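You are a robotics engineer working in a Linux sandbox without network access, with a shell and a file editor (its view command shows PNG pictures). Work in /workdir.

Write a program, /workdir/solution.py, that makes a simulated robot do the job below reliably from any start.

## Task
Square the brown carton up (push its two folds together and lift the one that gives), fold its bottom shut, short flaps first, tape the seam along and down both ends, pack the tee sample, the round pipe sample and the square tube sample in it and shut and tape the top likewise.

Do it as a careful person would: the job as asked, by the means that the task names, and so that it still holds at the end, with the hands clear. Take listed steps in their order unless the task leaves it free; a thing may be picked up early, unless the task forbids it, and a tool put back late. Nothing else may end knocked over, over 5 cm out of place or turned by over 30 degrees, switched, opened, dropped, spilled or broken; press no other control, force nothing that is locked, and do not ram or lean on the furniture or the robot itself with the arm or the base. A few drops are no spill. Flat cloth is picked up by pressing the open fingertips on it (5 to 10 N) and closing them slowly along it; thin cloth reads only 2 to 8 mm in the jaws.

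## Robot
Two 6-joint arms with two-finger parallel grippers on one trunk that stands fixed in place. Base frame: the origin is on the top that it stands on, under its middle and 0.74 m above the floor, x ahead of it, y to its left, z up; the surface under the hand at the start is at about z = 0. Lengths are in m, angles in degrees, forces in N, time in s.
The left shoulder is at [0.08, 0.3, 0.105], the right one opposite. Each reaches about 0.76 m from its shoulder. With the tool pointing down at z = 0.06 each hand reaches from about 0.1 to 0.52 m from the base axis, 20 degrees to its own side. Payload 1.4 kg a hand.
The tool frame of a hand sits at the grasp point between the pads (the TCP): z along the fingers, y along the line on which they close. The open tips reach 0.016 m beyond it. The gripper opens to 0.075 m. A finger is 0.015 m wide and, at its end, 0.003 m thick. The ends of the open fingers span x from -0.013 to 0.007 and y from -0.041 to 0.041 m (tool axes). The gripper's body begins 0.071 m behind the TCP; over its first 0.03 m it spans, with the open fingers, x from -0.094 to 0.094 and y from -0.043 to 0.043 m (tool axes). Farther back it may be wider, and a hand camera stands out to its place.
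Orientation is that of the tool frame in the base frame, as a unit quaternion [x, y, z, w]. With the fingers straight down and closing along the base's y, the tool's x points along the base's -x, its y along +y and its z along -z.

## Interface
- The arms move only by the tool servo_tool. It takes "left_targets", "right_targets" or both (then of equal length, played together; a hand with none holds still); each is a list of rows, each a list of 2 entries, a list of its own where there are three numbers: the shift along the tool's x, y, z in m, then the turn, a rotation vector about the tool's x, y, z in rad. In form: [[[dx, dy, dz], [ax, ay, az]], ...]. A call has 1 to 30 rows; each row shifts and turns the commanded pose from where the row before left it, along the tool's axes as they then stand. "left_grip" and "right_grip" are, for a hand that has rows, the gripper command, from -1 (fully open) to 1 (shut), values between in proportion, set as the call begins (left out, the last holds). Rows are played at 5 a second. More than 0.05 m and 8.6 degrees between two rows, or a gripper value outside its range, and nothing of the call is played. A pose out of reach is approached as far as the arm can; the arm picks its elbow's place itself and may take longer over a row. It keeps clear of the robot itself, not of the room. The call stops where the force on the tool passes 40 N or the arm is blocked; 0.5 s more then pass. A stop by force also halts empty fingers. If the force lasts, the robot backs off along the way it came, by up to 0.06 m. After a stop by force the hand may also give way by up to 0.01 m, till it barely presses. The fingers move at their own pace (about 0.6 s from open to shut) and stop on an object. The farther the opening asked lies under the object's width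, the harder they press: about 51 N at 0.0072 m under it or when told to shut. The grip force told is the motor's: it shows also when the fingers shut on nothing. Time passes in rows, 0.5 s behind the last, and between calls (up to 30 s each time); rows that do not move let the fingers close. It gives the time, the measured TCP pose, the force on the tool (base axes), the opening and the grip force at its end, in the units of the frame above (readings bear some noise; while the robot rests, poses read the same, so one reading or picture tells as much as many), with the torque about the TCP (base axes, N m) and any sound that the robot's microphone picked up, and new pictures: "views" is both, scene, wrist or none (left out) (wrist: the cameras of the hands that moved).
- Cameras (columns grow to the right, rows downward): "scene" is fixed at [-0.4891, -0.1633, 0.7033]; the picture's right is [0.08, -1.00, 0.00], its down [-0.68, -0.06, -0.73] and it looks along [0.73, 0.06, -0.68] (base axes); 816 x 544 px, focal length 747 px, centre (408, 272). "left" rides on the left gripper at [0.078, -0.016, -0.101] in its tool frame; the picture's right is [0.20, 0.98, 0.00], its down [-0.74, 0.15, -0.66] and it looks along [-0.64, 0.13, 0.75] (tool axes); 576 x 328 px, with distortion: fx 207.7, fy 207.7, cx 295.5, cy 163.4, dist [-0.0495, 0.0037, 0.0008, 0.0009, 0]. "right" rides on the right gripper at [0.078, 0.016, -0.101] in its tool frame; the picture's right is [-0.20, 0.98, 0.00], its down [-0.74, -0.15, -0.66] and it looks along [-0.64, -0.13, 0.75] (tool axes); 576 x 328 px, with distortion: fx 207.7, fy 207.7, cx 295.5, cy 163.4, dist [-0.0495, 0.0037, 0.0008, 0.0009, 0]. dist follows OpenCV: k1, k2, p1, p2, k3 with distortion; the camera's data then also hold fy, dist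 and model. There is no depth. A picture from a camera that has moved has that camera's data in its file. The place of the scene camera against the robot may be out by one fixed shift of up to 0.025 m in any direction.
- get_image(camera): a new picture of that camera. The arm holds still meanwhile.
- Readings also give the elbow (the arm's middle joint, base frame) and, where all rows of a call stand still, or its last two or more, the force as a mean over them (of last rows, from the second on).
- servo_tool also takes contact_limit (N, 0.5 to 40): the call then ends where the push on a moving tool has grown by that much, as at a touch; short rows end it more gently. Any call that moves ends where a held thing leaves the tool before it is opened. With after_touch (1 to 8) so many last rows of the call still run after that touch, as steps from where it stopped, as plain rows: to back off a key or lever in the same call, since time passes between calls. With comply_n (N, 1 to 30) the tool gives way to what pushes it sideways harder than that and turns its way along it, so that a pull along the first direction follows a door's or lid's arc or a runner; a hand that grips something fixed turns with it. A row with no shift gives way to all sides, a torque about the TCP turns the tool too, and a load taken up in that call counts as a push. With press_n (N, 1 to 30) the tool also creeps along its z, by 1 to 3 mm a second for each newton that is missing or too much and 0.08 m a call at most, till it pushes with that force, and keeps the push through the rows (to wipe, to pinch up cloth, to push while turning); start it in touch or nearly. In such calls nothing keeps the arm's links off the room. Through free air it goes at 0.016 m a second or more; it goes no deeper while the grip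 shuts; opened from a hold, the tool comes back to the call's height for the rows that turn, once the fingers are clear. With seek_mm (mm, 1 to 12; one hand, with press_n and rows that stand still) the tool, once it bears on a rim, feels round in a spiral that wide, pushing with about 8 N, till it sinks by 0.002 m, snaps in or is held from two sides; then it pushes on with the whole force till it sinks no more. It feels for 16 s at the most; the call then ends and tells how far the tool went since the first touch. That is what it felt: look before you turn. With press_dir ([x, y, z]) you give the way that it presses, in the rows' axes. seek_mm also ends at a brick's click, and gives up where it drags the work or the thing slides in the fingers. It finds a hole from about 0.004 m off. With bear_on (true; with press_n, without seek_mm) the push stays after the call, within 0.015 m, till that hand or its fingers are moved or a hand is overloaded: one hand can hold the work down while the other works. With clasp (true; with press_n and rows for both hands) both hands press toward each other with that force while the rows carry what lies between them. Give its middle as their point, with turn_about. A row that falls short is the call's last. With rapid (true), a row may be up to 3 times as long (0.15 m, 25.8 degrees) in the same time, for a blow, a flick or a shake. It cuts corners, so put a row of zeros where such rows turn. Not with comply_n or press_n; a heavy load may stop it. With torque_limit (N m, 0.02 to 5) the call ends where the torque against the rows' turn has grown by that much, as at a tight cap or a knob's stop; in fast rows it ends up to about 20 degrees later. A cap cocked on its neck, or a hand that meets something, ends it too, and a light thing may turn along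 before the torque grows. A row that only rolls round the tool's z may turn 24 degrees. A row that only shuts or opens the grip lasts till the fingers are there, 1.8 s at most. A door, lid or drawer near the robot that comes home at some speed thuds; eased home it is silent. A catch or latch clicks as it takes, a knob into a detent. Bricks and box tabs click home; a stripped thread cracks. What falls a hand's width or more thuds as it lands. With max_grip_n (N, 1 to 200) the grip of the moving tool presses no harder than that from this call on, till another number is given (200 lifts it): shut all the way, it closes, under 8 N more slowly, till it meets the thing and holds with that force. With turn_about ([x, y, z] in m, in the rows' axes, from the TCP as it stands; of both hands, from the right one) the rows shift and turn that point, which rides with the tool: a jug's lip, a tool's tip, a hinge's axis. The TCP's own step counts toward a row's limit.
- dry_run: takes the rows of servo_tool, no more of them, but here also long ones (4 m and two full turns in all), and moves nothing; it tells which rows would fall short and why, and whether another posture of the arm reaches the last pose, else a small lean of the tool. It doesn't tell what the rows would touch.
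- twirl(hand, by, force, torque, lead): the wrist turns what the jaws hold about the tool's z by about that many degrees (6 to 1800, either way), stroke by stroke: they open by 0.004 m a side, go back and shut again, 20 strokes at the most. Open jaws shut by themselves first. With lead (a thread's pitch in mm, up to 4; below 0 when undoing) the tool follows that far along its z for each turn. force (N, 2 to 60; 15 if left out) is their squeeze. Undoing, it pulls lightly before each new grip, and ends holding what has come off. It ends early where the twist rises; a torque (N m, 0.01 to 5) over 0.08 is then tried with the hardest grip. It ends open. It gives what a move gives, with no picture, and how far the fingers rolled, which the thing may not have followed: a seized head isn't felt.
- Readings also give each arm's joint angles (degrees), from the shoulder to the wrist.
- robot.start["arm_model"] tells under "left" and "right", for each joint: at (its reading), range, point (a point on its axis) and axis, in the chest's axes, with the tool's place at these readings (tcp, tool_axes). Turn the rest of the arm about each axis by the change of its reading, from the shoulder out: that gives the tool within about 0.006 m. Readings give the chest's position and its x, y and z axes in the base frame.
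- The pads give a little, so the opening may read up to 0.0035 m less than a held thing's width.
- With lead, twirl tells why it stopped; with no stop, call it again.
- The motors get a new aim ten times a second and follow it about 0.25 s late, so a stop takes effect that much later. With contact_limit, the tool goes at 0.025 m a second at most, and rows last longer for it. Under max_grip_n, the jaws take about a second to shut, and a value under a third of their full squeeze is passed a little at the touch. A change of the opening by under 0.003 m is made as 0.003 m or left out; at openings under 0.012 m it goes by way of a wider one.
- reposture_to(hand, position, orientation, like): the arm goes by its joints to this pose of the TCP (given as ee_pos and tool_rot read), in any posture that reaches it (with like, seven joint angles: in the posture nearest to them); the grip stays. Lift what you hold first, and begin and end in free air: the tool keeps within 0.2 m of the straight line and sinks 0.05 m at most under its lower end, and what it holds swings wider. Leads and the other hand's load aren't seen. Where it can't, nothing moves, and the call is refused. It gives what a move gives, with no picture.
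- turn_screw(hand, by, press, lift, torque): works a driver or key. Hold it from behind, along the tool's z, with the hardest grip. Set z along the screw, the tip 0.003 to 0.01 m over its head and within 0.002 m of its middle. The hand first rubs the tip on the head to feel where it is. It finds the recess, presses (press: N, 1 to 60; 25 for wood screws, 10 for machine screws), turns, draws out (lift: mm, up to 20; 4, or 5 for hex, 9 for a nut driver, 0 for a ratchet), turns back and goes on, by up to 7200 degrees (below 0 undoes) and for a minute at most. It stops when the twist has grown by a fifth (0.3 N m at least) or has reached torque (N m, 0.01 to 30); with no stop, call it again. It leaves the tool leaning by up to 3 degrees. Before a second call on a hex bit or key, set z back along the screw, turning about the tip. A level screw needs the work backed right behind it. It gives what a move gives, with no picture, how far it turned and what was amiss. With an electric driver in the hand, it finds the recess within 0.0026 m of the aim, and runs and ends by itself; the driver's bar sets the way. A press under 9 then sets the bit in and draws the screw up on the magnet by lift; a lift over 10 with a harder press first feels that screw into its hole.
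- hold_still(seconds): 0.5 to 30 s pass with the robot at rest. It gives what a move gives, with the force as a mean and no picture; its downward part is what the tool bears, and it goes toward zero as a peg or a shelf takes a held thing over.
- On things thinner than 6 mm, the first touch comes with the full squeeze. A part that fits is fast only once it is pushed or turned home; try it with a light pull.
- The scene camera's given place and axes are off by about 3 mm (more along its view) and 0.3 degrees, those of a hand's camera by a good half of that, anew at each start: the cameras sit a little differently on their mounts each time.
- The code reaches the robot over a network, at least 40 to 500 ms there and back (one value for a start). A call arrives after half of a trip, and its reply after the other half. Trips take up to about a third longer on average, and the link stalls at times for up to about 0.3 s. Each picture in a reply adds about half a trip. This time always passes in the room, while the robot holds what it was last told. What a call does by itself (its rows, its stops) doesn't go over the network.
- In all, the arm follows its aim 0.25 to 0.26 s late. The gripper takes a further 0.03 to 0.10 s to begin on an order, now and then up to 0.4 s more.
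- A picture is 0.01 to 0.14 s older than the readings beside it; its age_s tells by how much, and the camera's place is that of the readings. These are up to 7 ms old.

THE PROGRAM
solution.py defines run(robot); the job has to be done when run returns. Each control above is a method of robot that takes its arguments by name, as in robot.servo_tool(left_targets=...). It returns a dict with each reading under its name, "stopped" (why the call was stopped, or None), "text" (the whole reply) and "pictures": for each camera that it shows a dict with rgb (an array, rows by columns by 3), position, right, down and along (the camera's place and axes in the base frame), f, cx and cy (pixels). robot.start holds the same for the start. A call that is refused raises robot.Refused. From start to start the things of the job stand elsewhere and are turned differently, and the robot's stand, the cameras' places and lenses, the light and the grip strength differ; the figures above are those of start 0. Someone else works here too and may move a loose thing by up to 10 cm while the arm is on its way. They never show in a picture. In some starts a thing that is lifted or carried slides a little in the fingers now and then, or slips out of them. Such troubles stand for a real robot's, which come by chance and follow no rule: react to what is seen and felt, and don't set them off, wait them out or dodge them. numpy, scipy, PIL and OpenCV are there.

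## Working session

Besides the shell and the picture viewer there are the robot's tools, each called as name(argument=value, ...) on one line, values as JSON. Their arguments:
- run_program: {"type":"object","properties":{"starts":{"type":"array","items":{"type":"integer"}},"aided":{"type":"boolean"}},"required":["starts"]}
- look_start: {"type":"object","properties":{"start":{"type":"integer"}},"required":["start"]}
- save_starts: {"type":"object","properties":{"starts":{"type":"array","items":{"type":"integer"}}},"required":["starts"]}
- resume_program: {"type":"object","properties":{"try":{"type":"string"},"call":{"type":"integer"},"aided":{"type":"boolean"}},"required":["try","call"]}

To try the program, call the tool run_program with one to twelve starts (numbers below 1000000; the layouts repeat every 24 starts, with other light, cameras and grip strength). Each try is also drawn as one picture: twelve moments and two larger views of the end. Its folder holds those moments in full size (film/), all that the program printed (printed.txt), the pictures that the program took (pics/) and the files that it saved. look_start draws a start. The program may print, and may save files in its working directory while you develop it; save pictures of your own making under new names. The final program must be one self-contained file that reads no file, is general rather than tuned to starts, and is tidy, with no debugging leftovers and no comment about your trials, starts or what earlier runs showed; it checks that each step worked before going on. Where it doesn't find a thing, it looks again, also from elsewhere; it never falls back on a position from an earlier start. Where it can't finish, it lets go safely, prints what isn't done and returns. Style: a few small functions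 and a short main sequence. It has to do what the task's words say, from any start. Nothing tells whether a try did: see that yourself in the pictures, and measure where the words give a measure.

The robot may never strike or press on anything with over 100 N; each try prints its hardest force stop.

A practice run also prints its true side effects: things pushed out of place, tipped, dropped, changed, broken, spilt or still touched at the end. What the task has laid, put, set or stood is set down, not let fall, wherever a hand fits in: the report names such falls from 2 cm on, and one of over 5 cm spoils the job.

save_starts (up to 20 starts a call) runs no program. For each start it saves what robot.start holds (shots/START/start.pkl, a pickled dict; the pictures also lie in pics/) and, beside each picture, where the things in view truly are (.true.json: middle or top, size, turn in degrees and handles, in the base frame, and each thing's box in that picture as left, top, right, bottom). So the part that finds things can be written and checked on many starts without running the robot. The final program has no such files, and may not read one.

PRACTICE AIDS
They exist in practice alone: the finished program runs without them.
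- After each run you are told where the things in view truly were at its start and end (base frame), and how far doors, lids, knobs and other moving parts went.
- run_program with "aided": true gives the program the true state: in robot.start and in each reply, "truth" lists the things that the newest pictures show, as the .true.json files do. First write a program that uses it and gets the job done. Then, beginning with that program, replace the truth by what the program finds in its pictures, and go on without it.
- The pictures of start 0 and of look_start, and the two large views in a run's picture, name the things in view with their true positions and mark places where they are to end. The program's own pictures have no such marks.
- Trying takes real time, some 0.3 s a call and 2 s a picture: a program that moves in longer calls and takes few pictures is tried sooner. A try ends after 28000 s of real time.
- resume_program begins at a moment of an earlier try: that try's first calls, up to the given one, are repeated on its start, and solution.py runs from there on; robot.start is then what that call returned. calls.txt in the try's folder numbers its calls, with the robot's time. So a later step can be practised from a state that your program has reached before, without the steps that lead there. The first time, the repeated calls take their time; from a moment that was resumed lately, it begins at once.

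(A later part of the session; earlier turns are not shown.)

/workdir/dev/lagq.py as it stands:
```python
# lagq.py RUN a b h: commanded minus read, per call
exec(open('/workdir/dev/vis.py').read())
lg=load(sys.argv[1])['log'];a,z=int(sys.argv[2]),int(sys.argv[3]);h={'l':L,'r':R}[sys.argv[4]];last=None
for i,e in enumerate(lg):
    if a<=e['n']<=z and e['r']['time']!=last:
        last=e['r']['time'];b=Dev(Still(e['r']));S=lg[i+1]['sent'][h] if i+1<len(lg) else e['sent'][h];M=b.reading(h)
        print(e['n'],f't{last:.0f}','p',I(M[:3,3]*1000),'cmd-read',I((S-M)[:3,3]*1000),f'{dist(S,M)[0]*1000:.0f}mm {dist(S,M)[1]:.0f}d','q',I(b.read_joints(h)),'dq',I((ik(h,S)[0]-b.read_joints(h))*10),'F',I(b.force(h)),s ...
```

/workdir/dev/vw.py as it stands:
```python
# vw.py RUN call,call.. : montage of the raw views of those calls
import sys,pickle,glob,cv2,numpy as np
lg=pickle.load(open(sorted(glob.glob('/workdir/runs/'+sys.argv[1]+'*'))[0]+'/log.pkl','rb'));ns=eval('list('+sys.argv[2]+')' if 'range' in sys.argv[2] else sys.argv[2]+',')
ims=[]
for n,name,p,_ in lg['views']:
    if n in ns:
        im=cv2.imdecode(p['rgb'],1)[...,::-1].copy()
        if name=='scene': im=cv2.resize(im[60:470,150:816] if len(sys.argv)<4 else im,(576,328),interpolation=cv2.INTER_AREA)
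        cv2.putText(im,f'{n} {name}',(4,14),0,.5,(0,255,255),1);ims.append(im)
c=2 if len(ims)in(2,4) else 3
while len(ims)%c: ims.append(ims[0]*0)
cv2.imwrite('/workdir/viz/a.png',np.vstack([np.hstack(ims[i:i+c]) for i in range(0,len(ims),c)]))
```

View /workdir/viz/a.png

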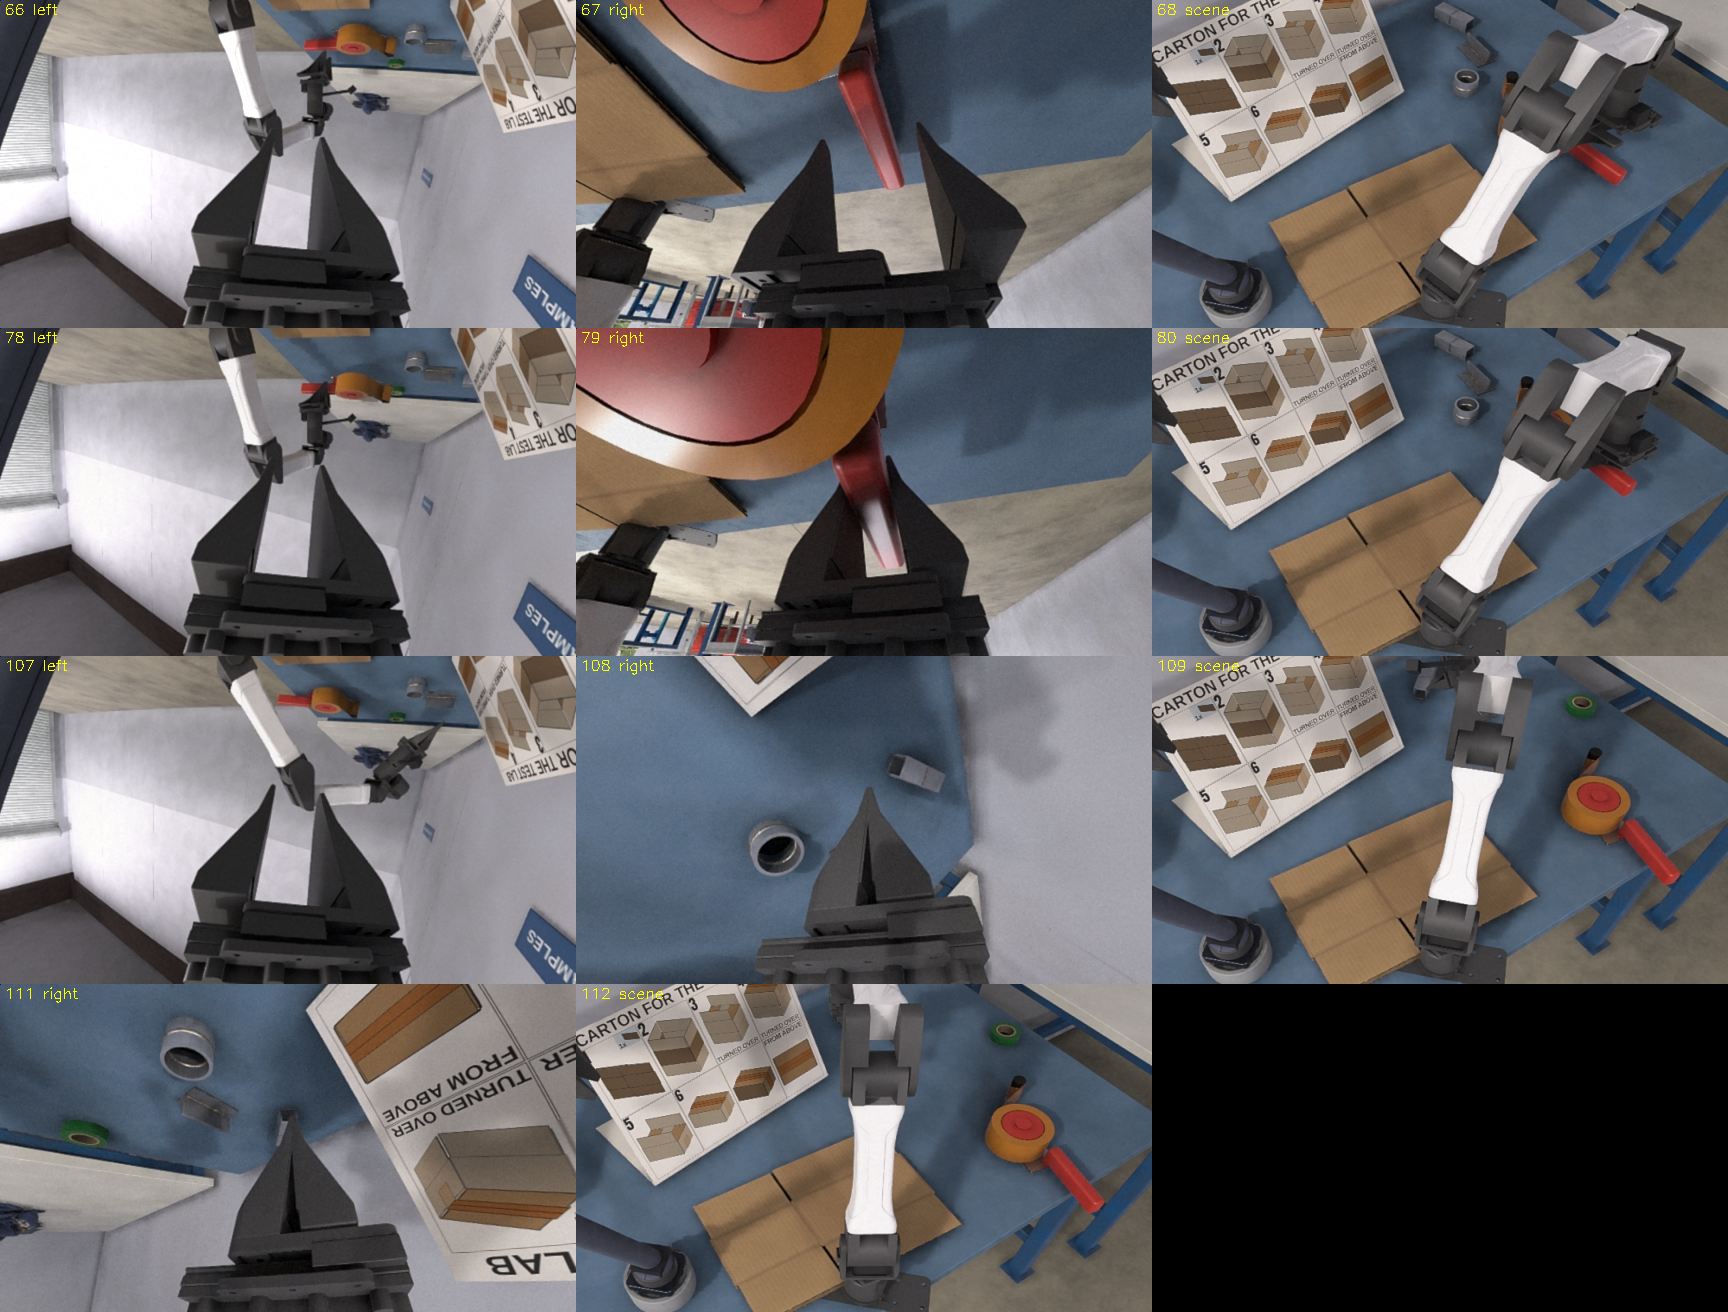

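```bash
cd /workdir; sed -n '/== s6/,/== s10/p' runs/086_start6/printed.txt | grep -v "^#[0-9]* in \|^#grasp\|dry" | sed -E 's/ B[0-9?/-]+//; s/ a\([-0-9,]+\)//g; s/ g[0-9]+//g; s/find //; s/ sample//' | cut -c1-175
```

```text
== s6 @678 t1072 W87.4 T1/-0/0/1 C(322,-178,52)(-65,0,90)
#682 tee 3v 0.63 (622,-310,48)  err (4,-1)(1)
#687 tee 3v 0.79 (619,-307,48)  err (1,2)(1)
#695 grip |r p(622,-305,28) e(1,1,3) F(12,-4,0) W87.4 T1/-0/0/1 C(322,-178,52)(-65,0,90)
#spot tee (395,-350,57) 0.012
#708 set |r p(398,-349,25) e(0,-1,2) F(1,1,-4) W87.4 T1/-0/0/1 C(322,-178,52)(-65,0,90)
#713 tee 3v 0.85 (395,-351,57)  err (0,-2)(0)
#716 tee 3v 0.86 (395,-351,57)  err (0,-2)(0)
#721 tee 3v 0.86 (395,-350,57)  err (0,-1)(0)
#730 grip |r p(393,-349,32) e(-2,1,-1) F(3,-1,0) W87.4 T1/-0/0/1 C(322,-178,52)(-65,0,90)
#735 carton 3v 0.86 (322,-180,-65,87,0,0,0,2)  err (0,-2)(0,0)
#762 set |r p(360,-162,44) e(0,0,2) F(-3,-1,-6) W87.4 T1/-0/0/1 C(322,-178,52)(-65,0,90)
== s7 @767 t1186 W87.4 T1/-0/-0/1 C(323,-178,52)(-65,0,90)
#771 round pipe 3v 0.57 (485,-368,94)  err (0,-1)(-55)
#776 round pipe 3v 0.74 (485,-366,93)  err (0,1)(-56)
#784 grip |r p(472,-347,39) e(-1,1,3) F(11,-1,0) W87.4 T1/-0/-0/1 C(323,-178,53)(-65,0,90)
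#789 carton 3v 0.83 (322,-179,-65,87,-1,-1,0,2)  err (-1,-1)(0,-1)
#808 set |r p(300,-191,43) e(0,0,1) F(-4,0,-1) W87.4 T1/-0/-0/1 C(323,-178,52)(-65,0,90)
== s8 @813 t1248 W87.4 T1/-0/-0/1 C(323,-178,52)(-65,0,90)
#817 square tube 3v 0.67 (689,-202,-6)  err (2,-1)(-1)
#822 square tube 3v 0.67 (688,-202,-5)  err (1,-1)(0)
#831 grip |r p(686,-201,23) e(0,1,1) F(-10,-2,1) W87.4 T1/-0/-0/1 C(323,-178,53)(-65,0,90)
#spot square tube (440,-357,25) 0.013
#843 set |r p(439,-360,22) e(0,0,2) F(6,0,-1) W87.4 T1/-0/-0/1 C(323,-178,53)(-65,0,90)
#848 square tube 3v 0.85 (440,-358,26)  err (1,-1)(1)
#851 square tube 3v 0.85 (440,-358,26)  err (1,-1)(1)
#856 square tube 3v 0.82 (438,-357,26)  err (-1,0)(1)
#865 grip |r p(441,-357,28) e(3,0,1) F(0,0,-1) W87.4 T1/-0/-0/1 C(323,-178,53)(-65,0,90)
#870 carton 3v 0.85 (322,-180,-65,87,-1,-1,0,2)  err (-1,-2)(0,0)
#895 set |r p(333,-176,37) e(1,0,2) F(2,1,-4) W87.4 T1/-0/-2/1 C(323,-178,52)(-65,0,90)
== s9 @900 t1357 W87.4 T1/-0/-2/1 C(323,-178,52)(-65,0,90)
#way right (23,70,6) 0.014
#stop left (0,12,0) 0.017
#907 carton 3v 0.89 (322,-179,-65,87,1,-1,0,2)  err (-1,-1)(0,-1)
#way right (21,70,4) 0.014
#stop left (0,12,0) 0.017
#930 held |r p(345,-234,85) e(2,0,-3) F(0,0,6) |l p(265,-62,88) e(-2,-1,-1) F(1,0,-4) W87.4 T1/121/-1/0 C(321,-180,52)(-67,0,90)
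#935 carton 3v 0.88 (320,-182,-67,87,69,-1,-1,1) err (-1,-2)(0,0)
#pins {'left': ('(0,19,-7)', 0.021), 'right': ('(136,33,-168)', 0.019)}
#941 carton 3v 0.89 (320,-183,-67,87,69,-1,0,0)  err (-1,-3)(0,0)
#946 pin |l p(269,-62,73) e(-2,1,-4) F(-5,10,0) |r p(356,-303,76) e(-1,0,-1) F(4,-8,-2) W87.5 T1/72/-1/0 C(321,-181,52)(-67,0,90)
#947 pin |l p(249,-77,74) e(-1,3,-3) F(-2,8,2) |r p(368,-304,77) e(-2,0,-1) F(-4,2,0) W87.4 T1/72/-1/0 C(325,-184,52)(-66,0,90)
#948 pin |l p(228,-93,73) e(0,6,-4) F(-2,11,0) |r p(378,-305,77) e(-3,-1,0) F(-4,2,1) W87.4 T1/72/-1/0 C(327,-188,52)(-64,0,90)
#953 carton 3v 0.91 (325,-190,-64,87,69,-1,0,0)  err (-1,-3)(0,0)
#pins {'left': ('(0,20,0)', 0.024), 'right': ('(137,35,-166)', 0.019)}
#958 carton 3v 0.87 (326,-190,-64,87,69,-1,0,0)  err (-1,-3)(0,0)
#964 pin |l p(270,-72,75) e(-1,1,-2) F(-4,10,-1) |r p(370,-308,77) e(0,0,-1) F(4,-8,-1) W87.4 T1/72/-1/0 C(328,-189,52)(-64,0,90)
#965 pin |l p(249,-84,77) e(0,2,0) F(-3,9,-2) |r p(376,-307,77) e(0,-1,-1) F(-3,2,0) W87.4 T1/72/-1/0 C(328,-189,52)(-64,0,90)
#966 pin |l p(229,-94,78) e(1,5,1) F(-2,12,0) |r p(380,-306,76) e(-1,-2,-1) F(-4,1,0) W87.4 T1/72/-1/0 C(328,-189,52)(-64,0,90)
#971 carton 3v 0.87 (327,-192,-64,87,69,-2,0,0)  err (-1,-3)(0,0)
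#pins {'left': ('(0,20,0)', 0.024), 'right': ('(137,34,-165)', 0.019)}
#976 carton 3v 0.88 (327,-192,-64,87,69,-1,0,0)  err (-1,-2)(0,0)
#982 pin |l p(272,-73,75) e(0,1,-3) F(-4,10,1) |r p(372,-309,77) e(1,0,0) F(5,-10,-1) W87.4 T1/72/-1/0 C(329,-191,52)(-64,0,90)
#983 pin |l p(253,-84,76) e(3,2,-1) F(-2,9,0) |r p(377,-308,77) e(1,-1,0) F(-4,1,0) W87.4 T1/72/-1/0 C(329,-191,52)(-64,0,90)
#984 pin |l p(232,-96,76) e(3,4,-1) F(-2,11,0) |r p(382,-306,76) e(1,-3,-1) F(-4,1,0) W87.4 T1/72/-1/0 C(329,-191,52)(-64,0,90)
#989 carton 3v 0.87 (328,-194,-64,87,69,-2,0,0)  err (-2,-3)(0,0)
#way left (0,62,0) 0.015
#stop right (136,24,29) 0.015
#995 carton 3v 0.86 (327,-193,-64,87,69,-1,0,1)  err (-2,-3)(0,-1)
#way left (0,62,1) 0.015
#stop right (136,25,29) 0.014
#1019 held |l p(298,-130,105) e(-4,5,8) F(-4,8,0) |r p(377,-310,94) e(2,0,2) F(-1,1,-1) W87.4 T107/72/-1/0 C(329,-191,52)(-64,0,90)
#1024 carton 3v 0.87 (328,-194,-64,87,70,-1,61,0) err (-1,-3)(0,0)
#pins {'left': ('(0,20,0)', 0.024), 'right': ('(137,33,-166)', 0.019)}
#1030 carton 3v 0.89 (328,-194,-64,87,70,-1,63,1)  err (-1,-3)(0,0)
#1036 pin |l p(271,-75,76) e(-2,2,-1) F(-4,10,-1) |r p(372,-311,77) e(0,1,0) F(5,-8,-2) W87.4 T63/72/-1/0 C(329,-191,52)(-64,0,90)
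#1037 pin |l p(250,-87,78) e(-1,1,0) F(-1,6,0) |r p(377,-309,77) e(0,-1,0) F(-4,1,1) W87.4 T63/72/-1/0 C(330,-191,52)(-64,0,90)
#1038 pin |l p(229,-98,84) e(0,1,6) F(-1,9,0) |r p(382,-307,77) e(1,-4,0) F(-4,0,1) W87.4 T63/72/-1/0 C(331,-190,52)(-63,0,90)
#1043 carton 3v 0.85 (329,-193,-63,87,70,-1,63,1)  err (-2,-3)(0,0)
#pins {'left': ('(0,20,0)', 0.024), 'right': ('(136,33,-166)', 0.019)}
#1048 carton 3v 0.89 (330,-192,-63,87,70,-1,63,0)  err (-1,-3)(0,0)
#1054 pin |l p(272,-73,73) e(0,3,-4) F(-4,9,0) |r p(377,-308,76) e(1,1,-1) F(5,-8,-3) W87.4 T63/72/-1/0 C(331,-190,52)(-63,0,90)
#1055 pin |l p(250,-86,76) e(0,1,-2) F(-1,7,-1) |r p(379,-308,76) e(0,-1,-1) F(-4,1,1) W87.4 T63/72/-1/0 C(331,-190,52)(-63,0,90)
#1056 pin |l p(231,-97,79) e(2,3,2) F(-2,10,0) |r p(382,-307,76) e(1,-3,-1) F(-4,0,1) W87.4 T63/72/-1/0 C(331,-190,52)(-63,0,90)
#1061 carton 3v 0.89 (329,-193,-62,87,70,-1,63,0)  err (-2,-3)(0,0)
#pins {'left': ('(0,20,0)', 0.024), 'right': ('(136,33,-167)', 0.019)}
#1066 carton 3v 0.90 (330,-193,-63,87,70,-1,63,0)  err (-1,-3)(0,0)
#1072 pin |l p(272,-75,71) e(-1,2,-7) F(-4,10,0) |r p(377,-309,76) e(0,0,-1) F(4,-9,-2) W87.4 T63/72/-1/0 C(332,-191,52)(-63,0,90)
#1073 pin |l p(251,-86,74) e(1,1,-4) F(-2,9,1) |r p(378,-309,76) e(-1,-2,-1) F(-4,2,0) W87.4 T63/72/-1/0 C(332,-191,52)(-63,0,90)
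#1074 pin |l p(231,-98,79) e(3,2,1) F(-2,10,0) |r p(382,-308,76) e(1,-4,-1) F(-4,0,1) W87.4 T63/72/-1/0 C(332,-190,52)(-62,0,90)
#1079 carton 3v 0.88 (331,-193,-62,87,70,-1,63,0)  err (-2,-3)(0,0)
#way right (136,77,123) 0.015
#stop left (0,3,0) -0.004
#1085 carton 3v 0.84 (331,-192,-62,86,70,-2,63,1)  err (-1,-2)(0,-1)
#way right (137,77,125) 0.015
#stop left (0,3,0) -0.004
#1119 held |r p(296,-123,63) e(3,-1,-3) F(1,-3,3) |l p(275,-77,97) e(5,0,11) F(2,12,22) W87.4 T157/72/-1/0 C(335,-193,52)(-63,0,90)
#1125 carton 3v 0.86 (332,-195,-63,88,70,-4,94,1) err (-3,-2)(0,0)
#pins {'left': ('(0,20,0)', 0.024), 'right': ('(136,33,-166)', 0.019)}
#1131 carton 3v 0.89 (333,-196,-63,87,70,-2,94,0)  err (-2,-2)(0,0)
#1137 pin |l p(277,-76,73) e(1,4,-5) F(-4,9,0) |r p(379,-312,76) e(0,1,-1) F(5,-8,-2) W87.4 T96/63/-1/0 C(335,-194,52)(-63,0,90)
#1138 pin |l p(255,-88,75) e(3,1,-2) F(2,-2,-2) |r p(381,-312,77) e(0,-3,0) F(-3,1,0) W87.4 T96/63/-1/0 C(335,-193,52)(-63,0,90)
#1139 pin |l p(231,-98,82) e(3,1,5) F(-1,10,0) |r p(382,-309,77) e(1,-5,0) F(-4,0,1) W87.4 T96/63/-1/0 C(335,-190,52)(-63,0,90)
#1144 carton 3v 0.89 (333,-192,-62,87,70,-1,94,0)  err (-2,-3)(0,0)
#pins {'left': ('(0,20,0)', 0.024), 'right': ('(137,34,-167)', 0.019)}
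#1149 carton 3v 0.88 (333,-192,-63,87,70,-1,94,0)  err (-1,-3)(0,0)
#1155 pin |l p(274,-73,74) e(-1,3,-4) F(-3,8,0) |r p(380,-308,77) e(0,1,-1) F(4,-7,-2) W87.4 T96/63/-1/0 C(335,-190,52)(-63,0,90)
#1156 pin |l p(253,-85,76) e(2,2,-2) F(-1,6,0) |r p(382,-308,77) e(1,-1,-1) F(-4,1,0) W87.4 T96/63/-1/0 C(335,-190,52)(-63,0,90)
#1157 pin |l p(233,-97,79) e(4,2,2) F(-2,11,0) |r p(383,-308,77) e(2,-4,0) F(-4,0,1) W87.4 T96/63/-1/0 C(335,-190,52)(-63,0,90)
#1162 carton 3v 0.87 (333,-192,-62,87,70,-1,94,0)  err (-2,-3)(0,0)
#pins {'left': ('(0,20,0)', 0.024), 'right': ('(137,34,-166)', 0.019)}
#1167 carton 3v 0.88 (333,-192,-62,87,70,-1,94,0)  err (-1,-3)(0,0)
#1173 pin |l p(273,-73,72) e(-2,3,-5) F(-4,10,0) |r p(379,-308,78) e(-1,0,0) F(4,-7,-2) W87.4 T96/63/-1/0 C(335,-189,52)(-63,0,90)
#1174 pin |l p(250,-87,75) e(-1,1,-2) F(-2,8,-1) |r p(382,-307,78) e(1,-1,0) F(-4,2,0) W87.4 T96/63/-1/0 C(335,-189,52)(-63,0,90)
#1175 pin |l p(229,-99,81) e(1,1,4) F(-2,10,0) |r p(383,-308,78) e(2,-4,1) F(-4,0,1) W87.4 T96/63/-1/0 C(335,-189,52)(-63,0,90)
#1180 carton 3v 0.88 (332,-192,-62,87,70,-1,94,0)  err (-2,-3)(1,0)
#way right (28,70,1) 0.008
#1186 carton 3v 0.84 (333,-192,-62,87,70,-2,94,1)  err (-2,-3)(0,0)
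#way right (27,69,1) 0.008
#1204 down |l p(248,-34,42) e(-36,63,-80) F(-2,1,2) W87.4 T96/71/-1/0 C(335,-189,52)(-63,0,90)
#1227 held |r p(371,-264,62) e(2,3,-3) F(-3,3,2) |l p(240,-22,36) e(-44,75,-86) F(0,0,2) W87.4 T95/157/-1/0 C(335,-189,52)(-62,0,90)
#1234 carton 3v 0.89 (336,-197,-62,87,96,-1,94,0) err (-1,-3)(0,0)
#pins {'left': ('(0,20,0)', 0.024), 'right': ('(139,37,-159)', 0.019)}
#1240 carton 3v 0.88 (336,-196,-62,87,96,-1,94,1)  err (-2,-2)(0,0)
#1245 pin |l p(275,-79,77) e(-1,2,-1) F(-4,9,0) |r p(385,-311,80) e(1,0,1) F(6,-8,-1) W87.4 T95/95/-1/0 C(338,-195,52)(-62,0,90)
#1246 pin |l p(253,-91,80) e(1,-2,2) F(2,-3,-1) |r p(386,-311,79) e(3,-3,1) F(-4,1,0) W87.4 T95/95/-1/0 C(338,-194,52)(-62,0,90)
#1247 pin |l p(231,-100,86) e(2,-1,9) F(-2,9,0) |r p(386,-308,79) e(5,-5,1) F(-3,0,1) W87.4 T95/95/-1/0 C(336,-191,52)(-62,0,90)
#1252 carton 3v 0.87 (334,-194,-62,87,96,-1,94,0)  err (-2,-3)(0,0)
#pins {'left': ('(0,20,0)', 0.024), 'right': ('(137,34,-166)', 0.019)}
#1257 carton 3v 0.90 (334,-193,-62,87,96,-1,94,0)  err (-2,-3)(0,0)
#1263 pin |l p(275,-76,73) e(0,2,-4) F(-4,10,-1) |r p(383,-310,78) e(0,-1,0) F(5,-9,-1) W87.4 T95/95/-1/0 C(337,-192,52)(-62,0,90)
#1264 pin |l p(253,-89,75) e(1,0,-2) F(-1,5,-2) |r p(384,-310,78) e(2,-3,0) F(-3,0,0) W87.4 T95/95/-1/0 C(337,-192,52)(-62,0,90)
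#1265 pin |l p(231,-99,82) e(3,0,5) F(-2,10,0) |r p(385,-308,78) e(4,-5,1) F(-3,0,1) W87.4 T95/95/-1/0 C(336,-190,52)(-62,0,90)
#1270 carton 3v 0.85 (333,-193,-62,87,96,-1,94,0)  err (-2,-3)(0,0)
#pins {'left': ('(0,20,0)', 0.024), 'right': ('(137,34,-163)', 0.019)}
#1275 carton 3v 0.89 (334,-193,-62,87,96,-1,94,0)  err (-2,-3)(0,0)
#1280 pin |l p(274,-74,72) e(0,4,-5) F(-4,10,0) |r p(382,-308,77) e(0,0,-1) F(5,-10,-2) W87.4 T95/95/-1/0 C(336,-190,52)(-62,0,90)
#1281 pin |l p(252,-88,76) e(1,1,-1) F(-1,6,1) |r p(383,-308,77) e(1,-1,-1) F(-3,1,0) W87.4 T95/95/-1/0 C(336,-190,52)(-62,0,90)
#1282 pin |l p(230,-99,81) e(2,1,4) F(-2,10,0) |r p(384,-307,77) e(3,-4,0) F(-3,1,0) W87.4 T95/95/-1/0 C(335,-189,52)(-62,0,90)
#1287 carton 3v 0.87 (333,-193,-62,87,96,-1,94,0)  err (-2,-3)(0,0)
#way left (0,40,0) 0.02
#stop right (92,36,80) 0.015
#1293 carton 3v 0.86 (333,-192,-62,87,96,-2,94,1)  err (-2,-3)(0,0)
#way left (0,40,0) 0.02
#stop right (90,40,84) 0.015
#1316 held |l p(315,-152,117) e(3,1,1) F(3,-4,9) |r p(238,-214,98) e(-2,0,0) F(-1,0,-2) W87.4 T95/95/90/0 C(335,-189,52)(-62,0,90)
#1321 carton 3v 0.86 (332,-192,-62,87,96,52,94,1) err (-3,-3)(0,0)
#pins {'left': ('(0,20,0)', 0.024), 'right': ('(137,34,-164)', 0.019)}
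#1327 carton 3v 0.87 (334,-192,-62,87,96,54,94,0)  err (-1,-3)(0,0)
#1333 pin |l p(270,-78,74) e(-4,-1,-4) F(-4,10,1) |r p(385,-308,77) e(2,0,0) F(4,-6,-2) W87.4 T95/95/53/0 C(336,-191,52)(-62,0,90)
#1334 pin |l p(250,-89,76) e(-1,-1,-1) F(-1,6,-2) |r p(385,-308,78) e(3,-2,0) F(-3,2,0) W87.4 T95/95/53/0 C(336,-191,52)(-62,0,90)
#1335 pin |l p(229,-100,82) e(1,-1,4) F(-2,9,0) |r p(385,-308,78) e(5,-4,1) F(-3,0,1) W87.4 T95/95/53/0 C(335,-190,52)(-62,0,90)
#1340 carton 3v 0.83 (333,-193,-62,87,96,53,94,0)  err (-2,-3)(0,0)
#pins {'left': ('(0,20,0)', 0.024), 'right': ('(137,34,-165)', 0.019)}
#1345 carton 3v 0.81 (334,-193,-62,87,96,53,94,0)  err (-1,-3)(0,0)
#1351 pin |l p(273,-76,73) e(-1,2,-4) F(-5,12,0) |r p(383,-309,77) e(1,-1,0) F(2,-6,-2) W87.4 T95/95/53/0 C(336,-191,52)(-62,0,90)
#1352 pin |l p(252,-89,77) e(1,0,-1) F(-2,7,-1) |r p(385,-309,78) e(3,-3,1) F(-2,1,1) W87.4 T95/95/53/0 C(336,-191,52)(-62,0,90)
#1353 pin |l p(231,-100,80) e(3,-1,3) F(-2,10,0) |r p(386,-309,78) e(5,-5,1) F(-3,0,1) W87.4 T95/95/53/0 C(336,-191,52)(-62,0,90)
#1358 carton 3v 0.84 (333,-193,-62,87,96,53,94,0)  err (-2,-3)(0,0)
#pins {'left': ('(0,20,0)', 0.024), 'right': ('(137,33,-164)', 0.019)}
#1363 carton 3v 0.85 (334,-193,-62,87,96,54,93,0)  err (-2,-3)(0,0)
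#1369 pin |l p(274,-76,75) e(1,1,-2) F(-5,11,0) |r p(383,-309,78) e(1,-1,1) F(5,-10,-2) W87.4 T95/95/53/0 C(337,-192,52)(-62,0,90)
#1370 pin |l p(252,-89,78) e(1,-1,1) F(-2,8,-1) |r p(385,-309,77) e(4,-3,0) F(-3,1,0) W87.4 T95/95/53/0 C(337,-192,52)(-62,0,90)
#1371 pin |l p(231,-100,81) e(3,-1,4) F(-2,9,0) |r p(385,-309,77) e(5,-5,0) F(-2,0,1) W87.4 T95/95/53/0 C(336,-191,52)(-62,0,90)
#1376 carton 3v 0.83 (333,-194,-62,87,96,53,93,0)  err (-2,-3)(0,0)
#way right (77,38,22) 0.015
#1381 carton 3v 0.87 (334,-193,-62,88,96,53,93,1)  err (-2,-2)(0,0)
#way right (75,37,23) 0.015
#1392 down |l p(333,-128,116) e(-7,6,-6) F(2,-2,17) W87.4 T95/95/90/1 C(336,-191,52)(-62,0,90)
#1412 held |r p(314,-220,116) e(2,-1,2) F(2,-1,9) |l p(334,-127,116) e(-6,7,-6) F(-1,2,16) W87.4 T95/95/90/90 C(336,-191,52)(-62,0,90)
#1418 carton 3v 0.78 (333,-191,-62,85,96,52,93,50) err (-3,0)(0,-3)
#pins {'left': ('(0,20,0)', 0.024), 'right': ('(138,34,-167)', 0.02)}
#1423 carton 3v 0.87 (334,-194,-62,87,96,52,94,52)  err (-2,-3)(0,0)
#1427 pin |l p(274,-76,71) e(-1,3,-6) F(-5,11,0) |r p(383,-311,77) e(0,-1,0) F(5,-8,-2) W87.4 T95/95/53/53 C(337,-192,52)(-62,0,90)
#1428 pin |l p(253,-87,73) e(1,1,-4) F(1,1,-4) |r p(384,-310,77) e(2,-2,0) F(-4,1,1) W87.4 T95/95/53/53 C(336,-191,52)(-62,0,90)
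#1429 pin |l p(231,-98,79) e(3,1,2) F(-1,10,0) |r p(385,-308,77) e(4,-4,0) F(-3,0,1) W87.4 T95/95/53/53 C(336,-189,52)(-62,0,90)
#1434 carton 3v 0.85 (333,-192,-61,87,96,52,94,52)  err (-2,-3)(0,0)
#pins {'left': ('(0,20,0)', 0.024), 'right': ('(136,33,-166)', 0.019)}
#1439 carton 3v 0.88 (334,-192,-61,87,96,52,94,53)  err (-2,-3)(0,0)
#1445 pin |l p(275,-74,73) e(1,3,-4) F(-4,10,-1) |r p(384,-309,78) e(1,-1,1) F(5,-9,-2) W87.4 T95/95/53/53 C(337,-191,52)(-62,0,90)
#1446 pin |l p(253,-88,77) e(2,0,-1) F(-2,8,0) |r p(385,-309,77) e(3,-3,0) F(-3,1,1) W87.4 T95/95/53/53 C(337,-191,52)(-62,0,90)
#1447 pin |l p(231,-98,78) e(3,1,0) F(-2,10,0) |r p(385,-308,77) e(4,-4,0) F(-3,0,1) W87.4 T95/95/53/53 C(335,-189,52)(-62,0,90)
#1452 carton 3v 0.85 (333,-193,-61,87,96,52,94,53)  err (-3,-3)(1,0)
#pins {'left': ('(0,20,0)', 0.024), 'right': ('(137,33,-164)', 0.019)}
#1457 carton 3v 0.86 (333,-193,-61,87,96,52,94,53)  err (-2,-3)(0,0)
#1463 pin |l p(274,-74,73) e(0,4,-4) F(-5,11,-1) |r p(382,-309,77) e(0,0,0) F(4,-8,-1) W87.4 T95/95/53/53 C(336,-190,52)(-62,0,90)
#1464 pin |l p(253,-87,75) e(2,2,-2) F(-3,8,-2) |r p(384,-309,77) e(2,-2,0) F(-3,1,1) W87.4 T95/95/53/53 C(336,-190,52)(-62,0,90)
#1465 pin |l p(231,-98,79) e(2,1,2) F(-2,10,0) |r p(384,-307,77) e(3,-4,0) F(-3,0,1) W87.4 T95/95/53/53 C(335,-189,52)(-62,0,90)
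#1470 carton 3v 0.86 (332,-192,-61,87,96,52,94,53)  err (-3,-3)(1,0)
== s10 @1470 t2181 W87.4 T95/95/53/53 C(335,-189,52)(-62,0,90)
```

```bash
cd /workdir; for s in 3 4 6 9; do echo "-- $s"; grep -E "#tint|TROUBLE.*tape" runs/086_start$s/printed.txt | awk '/tint/{l=$0;n++; if(n%5==0)print l;next}{print}' | cut -c1-150; done; sed -n '/== held @1568/,/== put/p' runs/086_start6/printed.txt | cut -c1-110 | head -40
```

```text
-- 3
#tint (5,5,5,5,7,7,7,7,7,7,7,7,7,7,7,6,6,6,4,4,4,7,6,7,7)
-- 4
#tint (5,5,5,5,6,7,7,6,7,7,7,7,7,7,7,7,7,7,7,7,7,7,7,7,7)
#tint (7,7,8,9,7,7,7,7,7,7,7,7,7,7,7,7,7,7,7,7,7,1,0,0,1)
TROUBLE #1708 the tape does not cover the seam []
-- 6
#tint (6,6,6,6,6,5,6,6,6,6,6,6,6,6,5,5,5,6,6,6,6,7,7,7,7)
#tint (8,11,9,10,7,7,7,7,6,6,6,6,6,5,5,5,5,6,6,6,6,1,0,0,0)
TROUBLE #1658 the tape does not cover the seam []
#tint (9,11,10,10,7,7,7,7,7,6,6,6,5,5,5,5,6,6,6,6,6,1,0,0,0)
TROUBLE #1852 the tape does not cover the seam []
-- 9
#tint (5,5,5,5,0,0,0,0,6,5,5,6,6,6,6,6,6,6,6,6,6,6,6,6,6)
TROUBLE #884 the tape does not cover the seam []
== held @1568 t2323 W87.4 T95/?/90/90 C(341,-202,52)(-60,0,90)
#1569 (-126,-60,93,0,0) ro (-130,-1,-57) F (-6,-1,-3) Y-3 lean1 d(1,-4,1) C(1,-4)-0
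#1570 (-126,-60,93,2,0) ro (-128,0,-59) F (-9,-2,-4) Y-1 lean0 d(0,-3,2) C(1,-4)-0
#1571 (-126,-60,93,5,0) ro (-127,0,-58) F (-10,-1,-4) Y-2 lean1 d(-1,-3,2) C(1,-4)-1 rip
#1572 (-126,-60,93,5,0) ro (-127,1,-59) F (-9,-2,-3) Y-2 lean1 d(-1,-3,2) C(1,-4)-1
#1573 (-126,-45,92,5,-2) ro (-127,-4,-38) F (-6,1,-10) Y-7 lean2 d(0,-3,2) C(1,-4)-1 snap, rip
#1574 (-126,-28,92,5,-2) ro (-127,-3,-21) F (-4,-1,-10) Y-7 lean2 d(-1,-4,2) C(1,-4)-1 rip
#1575 (-127,-16,90,4,-2) ro (-127,-1,-8) F (-5,1,-10) Y-4 lean2 d(-1,-3,1) C(1,-4)-1
#1576 (-127,-12,90,4,-2) ro (-127,0,-5) F (-5,1,-8) Y-3 lean2 d(-1,-3,2) C(1,-4)-1
#1577 (-127,-8,90,4,-2) ro (-122,0,2) F (-4,3,-8) Y-3 lean2 d(-1,-3,2) C(1,-4)-1
#1578 (-127,-4,90,4,-2) ro (-120,0,5) F (-3,1,-8) Y-3 lean2 d(-1,-3,2) C(1,-4)-1
#1579 (-127,0,90,4,-2) ro (-100,2,9) F (-1,1,-7) Y-4 lean2 d(1,-4,1) C(1,-4)-1
#1580 (-85,9,80,0,9) ro (-89,3,7) F (-3,0,5) Y1 lean0 d(1,-4,4) C(1,-4)-1 rip, rip
#1582 (-60,7,72,0,10) ro (-63,2,4) F (-4,-1,8) Y-0 lean1 d(2,-3,7) C(1,-4)-1 rip
#aside (-41,46)
#1591 side |l p(371,-131,117) e(-3,4,-5) a(1,0,1) F(-2,1,11) g0 W87.4 T95/?/90/90 C(341,-202,52)(-60,0,90)
== aside @1591 t2354 W87.4 T95/?/90/90 C(341,-202,52)(-60,0,90)
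#1593 (-32,4,70,0,10) ro (-35,-1,4) F (-3,-3,9) Y-4 lean1 d(2,-4,7) C(1,-4)-0 rip
#1595 (-4,4,66,0,10) ro (-12,1,5) F (-4,1,7) Y1 lean0 d(0,-4,6) C(1,-4)-0 rip
#1597 (24,5,63,0,10) ro (4,8,5) F (-9,1,8) Y16 lean-4 d(0,-3,7) C(1,-4)-0 rip
#1599 (52,5,60,0,10) ro (10,21,6) F (-14,4,2) Y39 lean-10 d(-2,-2,5) C(1,-4)-0
#1601 (80,6,56,0,10) ro (65,-6,5) F (-4,1,2) Y22 lean-11 d(2,2,6) C(1,-4)-0 rip
#1603 (95,5,55,0,10) ro (90,-11,5) F (-5,1,3) Y13 lean-8 d(2,1,5) C(1,-4)-0 rip
#1605 (95,5,54,0,6) ro (96,-9,6) F (1,-5,4) Y16 lean-6 d(3,1,5) C(1,-4)-0 rip
#1607 (100,5,54,0,6) ro (104,-4,6) F (-1,-3,3) Y17 lean-5 d(3,1,5) C(1,-4)-0
#1609 (105,5,54,0,6) ro (116,-1,2) F (-3,2,-3) Y23 lean-5 d(4,1,4) C(1,-4)-0
#1611 (130,-20,42,0,0) ro (134,1,-25) F (-8,2,-4) Y25 lean-7 d(3,1,2) C(1,-4)-0
#1613 (126,-20,38,-2,1) ro (122,6,-25) F (-1,0,-1) Y32 lean-9 d(4,1,2) C(1,-4)-0
#1615 (126,-22,38,-4,1) ro (120,5,-27) F (0,3,-2) Y31 lean-9 d(6,2,2) C(1,-4)-0
#1617 (126,-43,38,-4,1) ro (119,2,-47) F (3,0,1) Y26 lean-8 d(6,2,2) C(1,-4)-0
#1619 (126,-68,38,-4,1) ro (120,0,-72) F (4,1,1) Y23 lean-8 d(6,1,2) C(1,-4)-0
#1621 (126,-68,46,-4,0) ro (119,-2,-68) F (10,-2,-8) Y23 lean-8 d(6,2,3) C(1,-4)-0
#1623 (126,-68,54,-4,0) ro (120,-2,-68) F (10,-2,-4) Y23 lean-8 d(6,2,2) C(1,-4)-0 snap
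#1625 (152,-68,54,0,0) ro (156,-5,-70) F (-7,2,-3) Y21 lean-7 d(3,1,2) C(1,-4)-0
#1627 (152,45,66,0,0) ro (159,-3,41) F (1,2,-10) Y24 lean-7 d(6,3,2) C(1,-4)-0
#spot tape gun (403,-417,49) 0.012
#1645 set |r p(368,-477,19) e(-1,-1,1) a(0,0,0) F(-5,4,0) g22 W87.4 T95/?/90/90 C(341,-202,52)(-60,0,90)
== put @1647 t2439 W87.4 T95/?/90/90 C(341,-202,52)(-60,0,90)
```

```bash
cd /workdir; python3 dev/vw.py 086_start6 "range(1648,1659)"; cp viz/a.png viz/b.png; python3 -c "
import cv2;a=cv2.imread('viz/a.png');print(a.shape);cv2.imwrite('viz/a.png',cv2.resize(a,None,fx=.8,fy=.8,interpolation=cv2.INTER_AREA))"
```

```text
(984, 1728, 3)
```

View /workdir/viz/a.png

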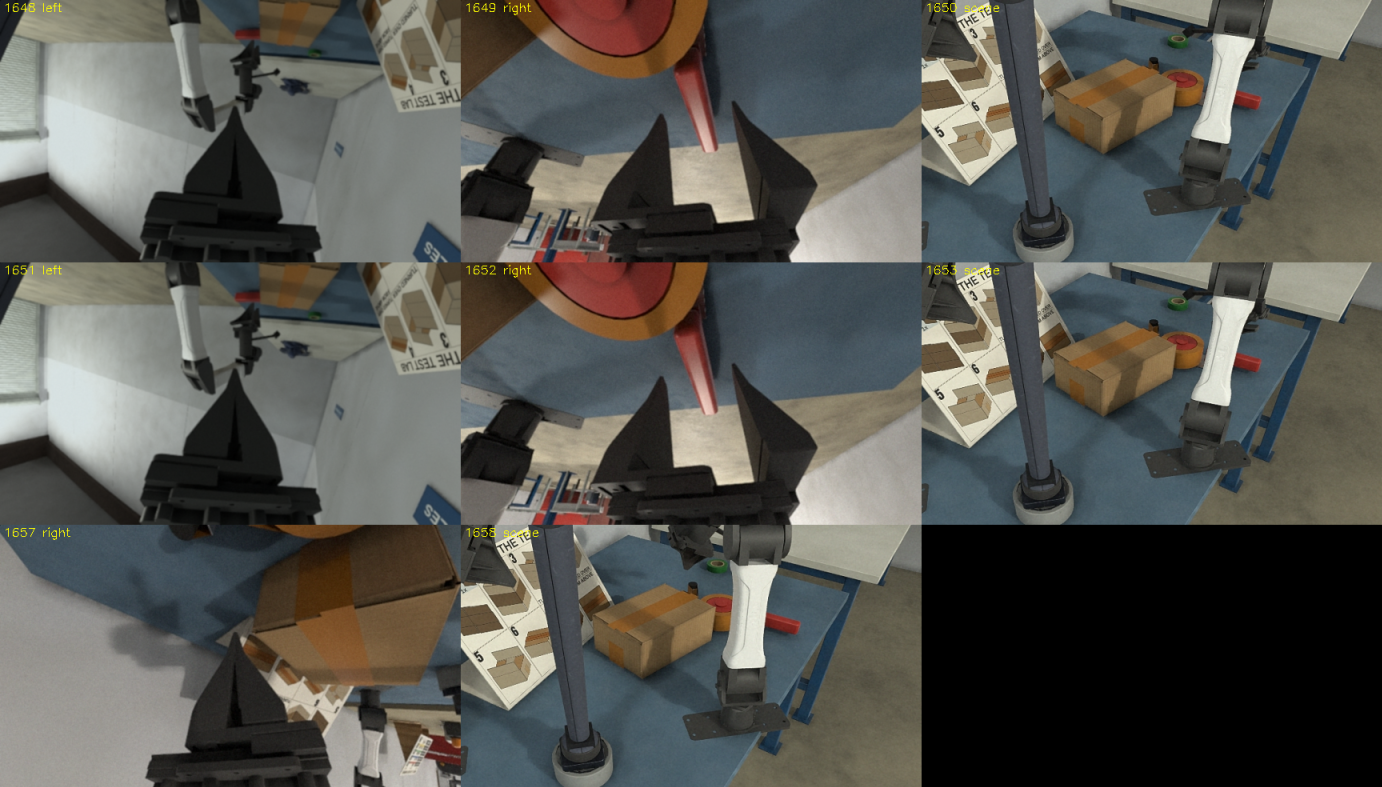

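```bash
cd /workdir; python3 dev/lagq.py 086_start6 1591 1612 r | cut -c1-130; grep -c "dry" runs/086_start6/printed.txt; sed -n '/== held @1568/,/== put/p' runs/086_start6/printed.txt | grep dry | cut -c1-250; for x in "4 1637" "4 647" "6 585" "6 1780" "3 712" "9 812"; do set -- $x; echo "-- $x"; sed -n "/== aside @$2/,/#spot/p" runs/086_start$1/printed.txt | grep " ro " | awk '{printf "%s%s%s ", $4,$7,$8}' | cut -c1-420; echo; done
```

```text
1591 t2354 p (354,-209,314) cmd-read (-1,2,-58) 58mm 13d q (6,-50,145,-16,-26,-18) dq (-2,8,24,82,-3,27) F (2,-2,8) 
1593 t2356 p (338,-177,313) cmd-read (-2,1,-63) 63mm 13d q (20,-52,146,-14,-13,-23) dq (1,4,29,82,5,30) F (4,-1,9) 
1595 t2358 p (319,-149,311) cmd-read (-2,9,-50) 50mm 9d q (37,-53,147,-14,5,-29) dq (13,11,25,50,5,35) F (1,-4,7) 
1597 t2360 p (306,-126,306) cmd-read (-7,20,-41) 46mm 8d q (53,-50,147,-18,24,-36) dq (14,13,24,37,-31,50) F (4,-8,8) 
1599 t2363 p (299,-113,302) cmd-read (-16,44,-18) 50mm 12d q (64,-44,147,-25,40,-42) dq (29,24,4,12,-78,67) F (3,-14,2) 
1601 t2365 p (276,-41,292) cmd-read (-5,11,-7) 14mm 6d q (73,-32,145,-33,41,-46) dq (5,7,4,-6,-12,63) F (1,-4,2) 
1603 t2367 p (260,-18,290) cmd-read (-3,3,-8) 9mm 6d q (78,-28,144,-37,43,-48) dq (7,7,4,-8,15,58) F (1,-4,3) 
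1605 t2368 p (251,-18,293) cmd-read (-2,-3,-2) 4mm 3d q (80,-29,145,-40,44,-49) dq (3,-7,8,-6,9,25) F (4,4,4) 
1607 t2369 p (243,-16,294) cmd-read (-1,-2,-5) 6mm 2d q (82,-29,145,-40,45,-49) dq (3,0,9,-9,13,20) F (3,0,3) 
1609 t2370 p (236,-10,292) cmd-read (3,-3,6) 7mm 3d q (84,-28,145,-41,47,-48) dq (-2,3,-8,-11,15,8) F (0,-3,-3) 
1611 t2374 p (210,38,239) cmd-read (-2,3,25) 25mm 3d q (91,-9,146,-60,53,-61) dq (5,0,-22,-35,-1,-40) F (2,-8,-4) 
2
-- 4 1637
(-33,0,8)Y3lean-0 (-4,-1,8)Y-1lean1 (23,-2,8)Y-1lean1 (51,-1,8)Y-2lean1 (69,1,9)Y0lean-0 (85,2,10)Y2lean-1 (90,1,10)Y1lean-1 (93,0,11)Y1lean-1 (98,-1,11)Y-1lean-0 (103,-1,12)Y-1lean-0 (107,-1,11)Y-1lean-0 (115,0,11)Y-1lean0 (129,1,2)Y1lean-1 (136,-3,-18)Y-4lean0 (130,2,-23)Y1lean-0 (127,3,-24)Y-0lean0 (127,1,-43)Y-1lean0 (128,-1,-66)Y-4lean1 (127,-2,-63)Y-5lean1 (156,-2,-66)Y-3lean0 (155,-2,42)Y-2lean0 

-- 4 647
(-35,1,8)Y7lean-1 (-6,0,8)Y5lean-1 (22,2,8)Y8lean-1 (47,1,9)Y8lean-2 (67,2,9)Y5lean-2 (80,1,10)Y6lean-3 (87,1,11)Y6lean-3 (93,-1,13)Y5lean-3 (100,-2,13)Y3lean-2 (107,-1,12)Y2lean-2 (114,-1,12)Y1lean-2 (126,2,2)Y6lean-3 (132,-3,-11)Y0lean-2 (124,3,-13)Y6lean-3 (122,1,-13)Y4lean-2 (122,0,-34)Y-1lean-1 (122,-1,-59)Y1lean-1 (121,-1,-56)Y1lean-1 (121,-1,-56)Y2lean-1 (153,-1,-59)Y3lean-1 (156,-3,50)Y2lean-0 

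-- 6 585
(-38,0,5)Y4lean-0 (-10,0,5)Y5lean-1 (17,2,6)Y7lean-1 (44,-1,6)Y4lean-1 (67,0,6)Y6lean-2 (79,1,6)Y5lean-2 (84,2,6)Y6lean-3 (88,2,7)Y4lean-3 (98,-2,8)Y0lean-2 (104,-3,8)Y-2lean-1 (112,-2,8)Y-0lean-1 (126,1,-1)Y2lean-2 (129,-2,-18)Y-1lean-1 (124,1,-21)Y2lean-1 (122,0,-22)Y2lean-1 (121,0,-42)Y1lean-1 (121,0,-65)Y1lean-1 (121,-1,-63)Y1lean-0 (121,-2,-62)Y1lean-0 (149,-2,-65)Y3lean-1 (150,1,47)Y5lean-1 

-- 6 1780
(-36,-1,5)Y-1lean0 (-16,2,6)Y5lean-1 (0,11,6)Y20lean-5 (6,23,8)Y45lean-12 (54,2,5)Y24lean-11 (74,1,5)Y24lean-11 (81,6,5)Y27lean-11 (93,6,4)Y27lean-11 (100,-2,7)Y16lean-8 (127,-11,3)Y1lean-4 (147,-5,-9)Y1lean-3 (132,-1,-28)Y4lean-3 (125,1,-32)Y3lean-3 (123,1,-33)Y4lean-3 (123,0,-53)Y2lean-2 (123,-1,-76)Y1lean-2 (123,-2,-73)Y-0lean-2 (122,-4,-70)Y-2lean-1 (155,-3,-71)Y1lean-1 (160,-2,42)Y1lean-1 

-- 3 712
(-35,-1,7)Y4lean0 (-7,0,8)Y3lean0 (17,1,9)Y8lean-1 (41,1,9)Y8lean-2 (63,2,9)Y7lean-3 (74,3,9)Y7lean-3 (81,3,8)Y7lean-4 (91,3,9)Y6lean-4 (97,-3,9)Y0lean-2 (104,-5,9)Y-2lean-2 (113,-4,9)Y-0lean-2 (131,0,-2)Y2lean-2 (127,-3,-17)Y1lean-1 (124,0,-22)Y2lean-1 (123,0,-23)Y4lean-2 (123,0,-40)Y2lean-1 (123,0,-65)Y4lean-1 (123,-2,-61)Y2lean-1 (118,2,-60)Y5lean-2 (144,-2,-64)Y2lean-3 (150,-3,49)Y2lean-1 

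-- 9 812
(-41,0,7)Y9lean-1 (-11,0,8)Y9lean-1 (16,-1,10)Y9lean-1 (43,-2,11)Y9lean-2 (67,0,11)Y11lean-3 (77,1,11)Y9lean-2 (82,3,12)Y8lean-3 (89,1,12)Y10lean-4 (92,0,12)Y7lean-2 (99,-3,12)Y7lean-3 (112,-2,11)Y5lean-2 (128,2,-3)Y7lean-3 (128,-1,-15)Y6lean-2 (123,3,-19)Y8lean-2 (120,2,-19)Y8lean-3 (120,1,-39)Y8lean-3 (121,0,-66)Y7lean-3 (119,-2,-61)Y5lean-2 (114,1,-59)Y9lean-4 (147,-2,-65)Y5lean-4 (151,-5,45)Y3lean-2 
```

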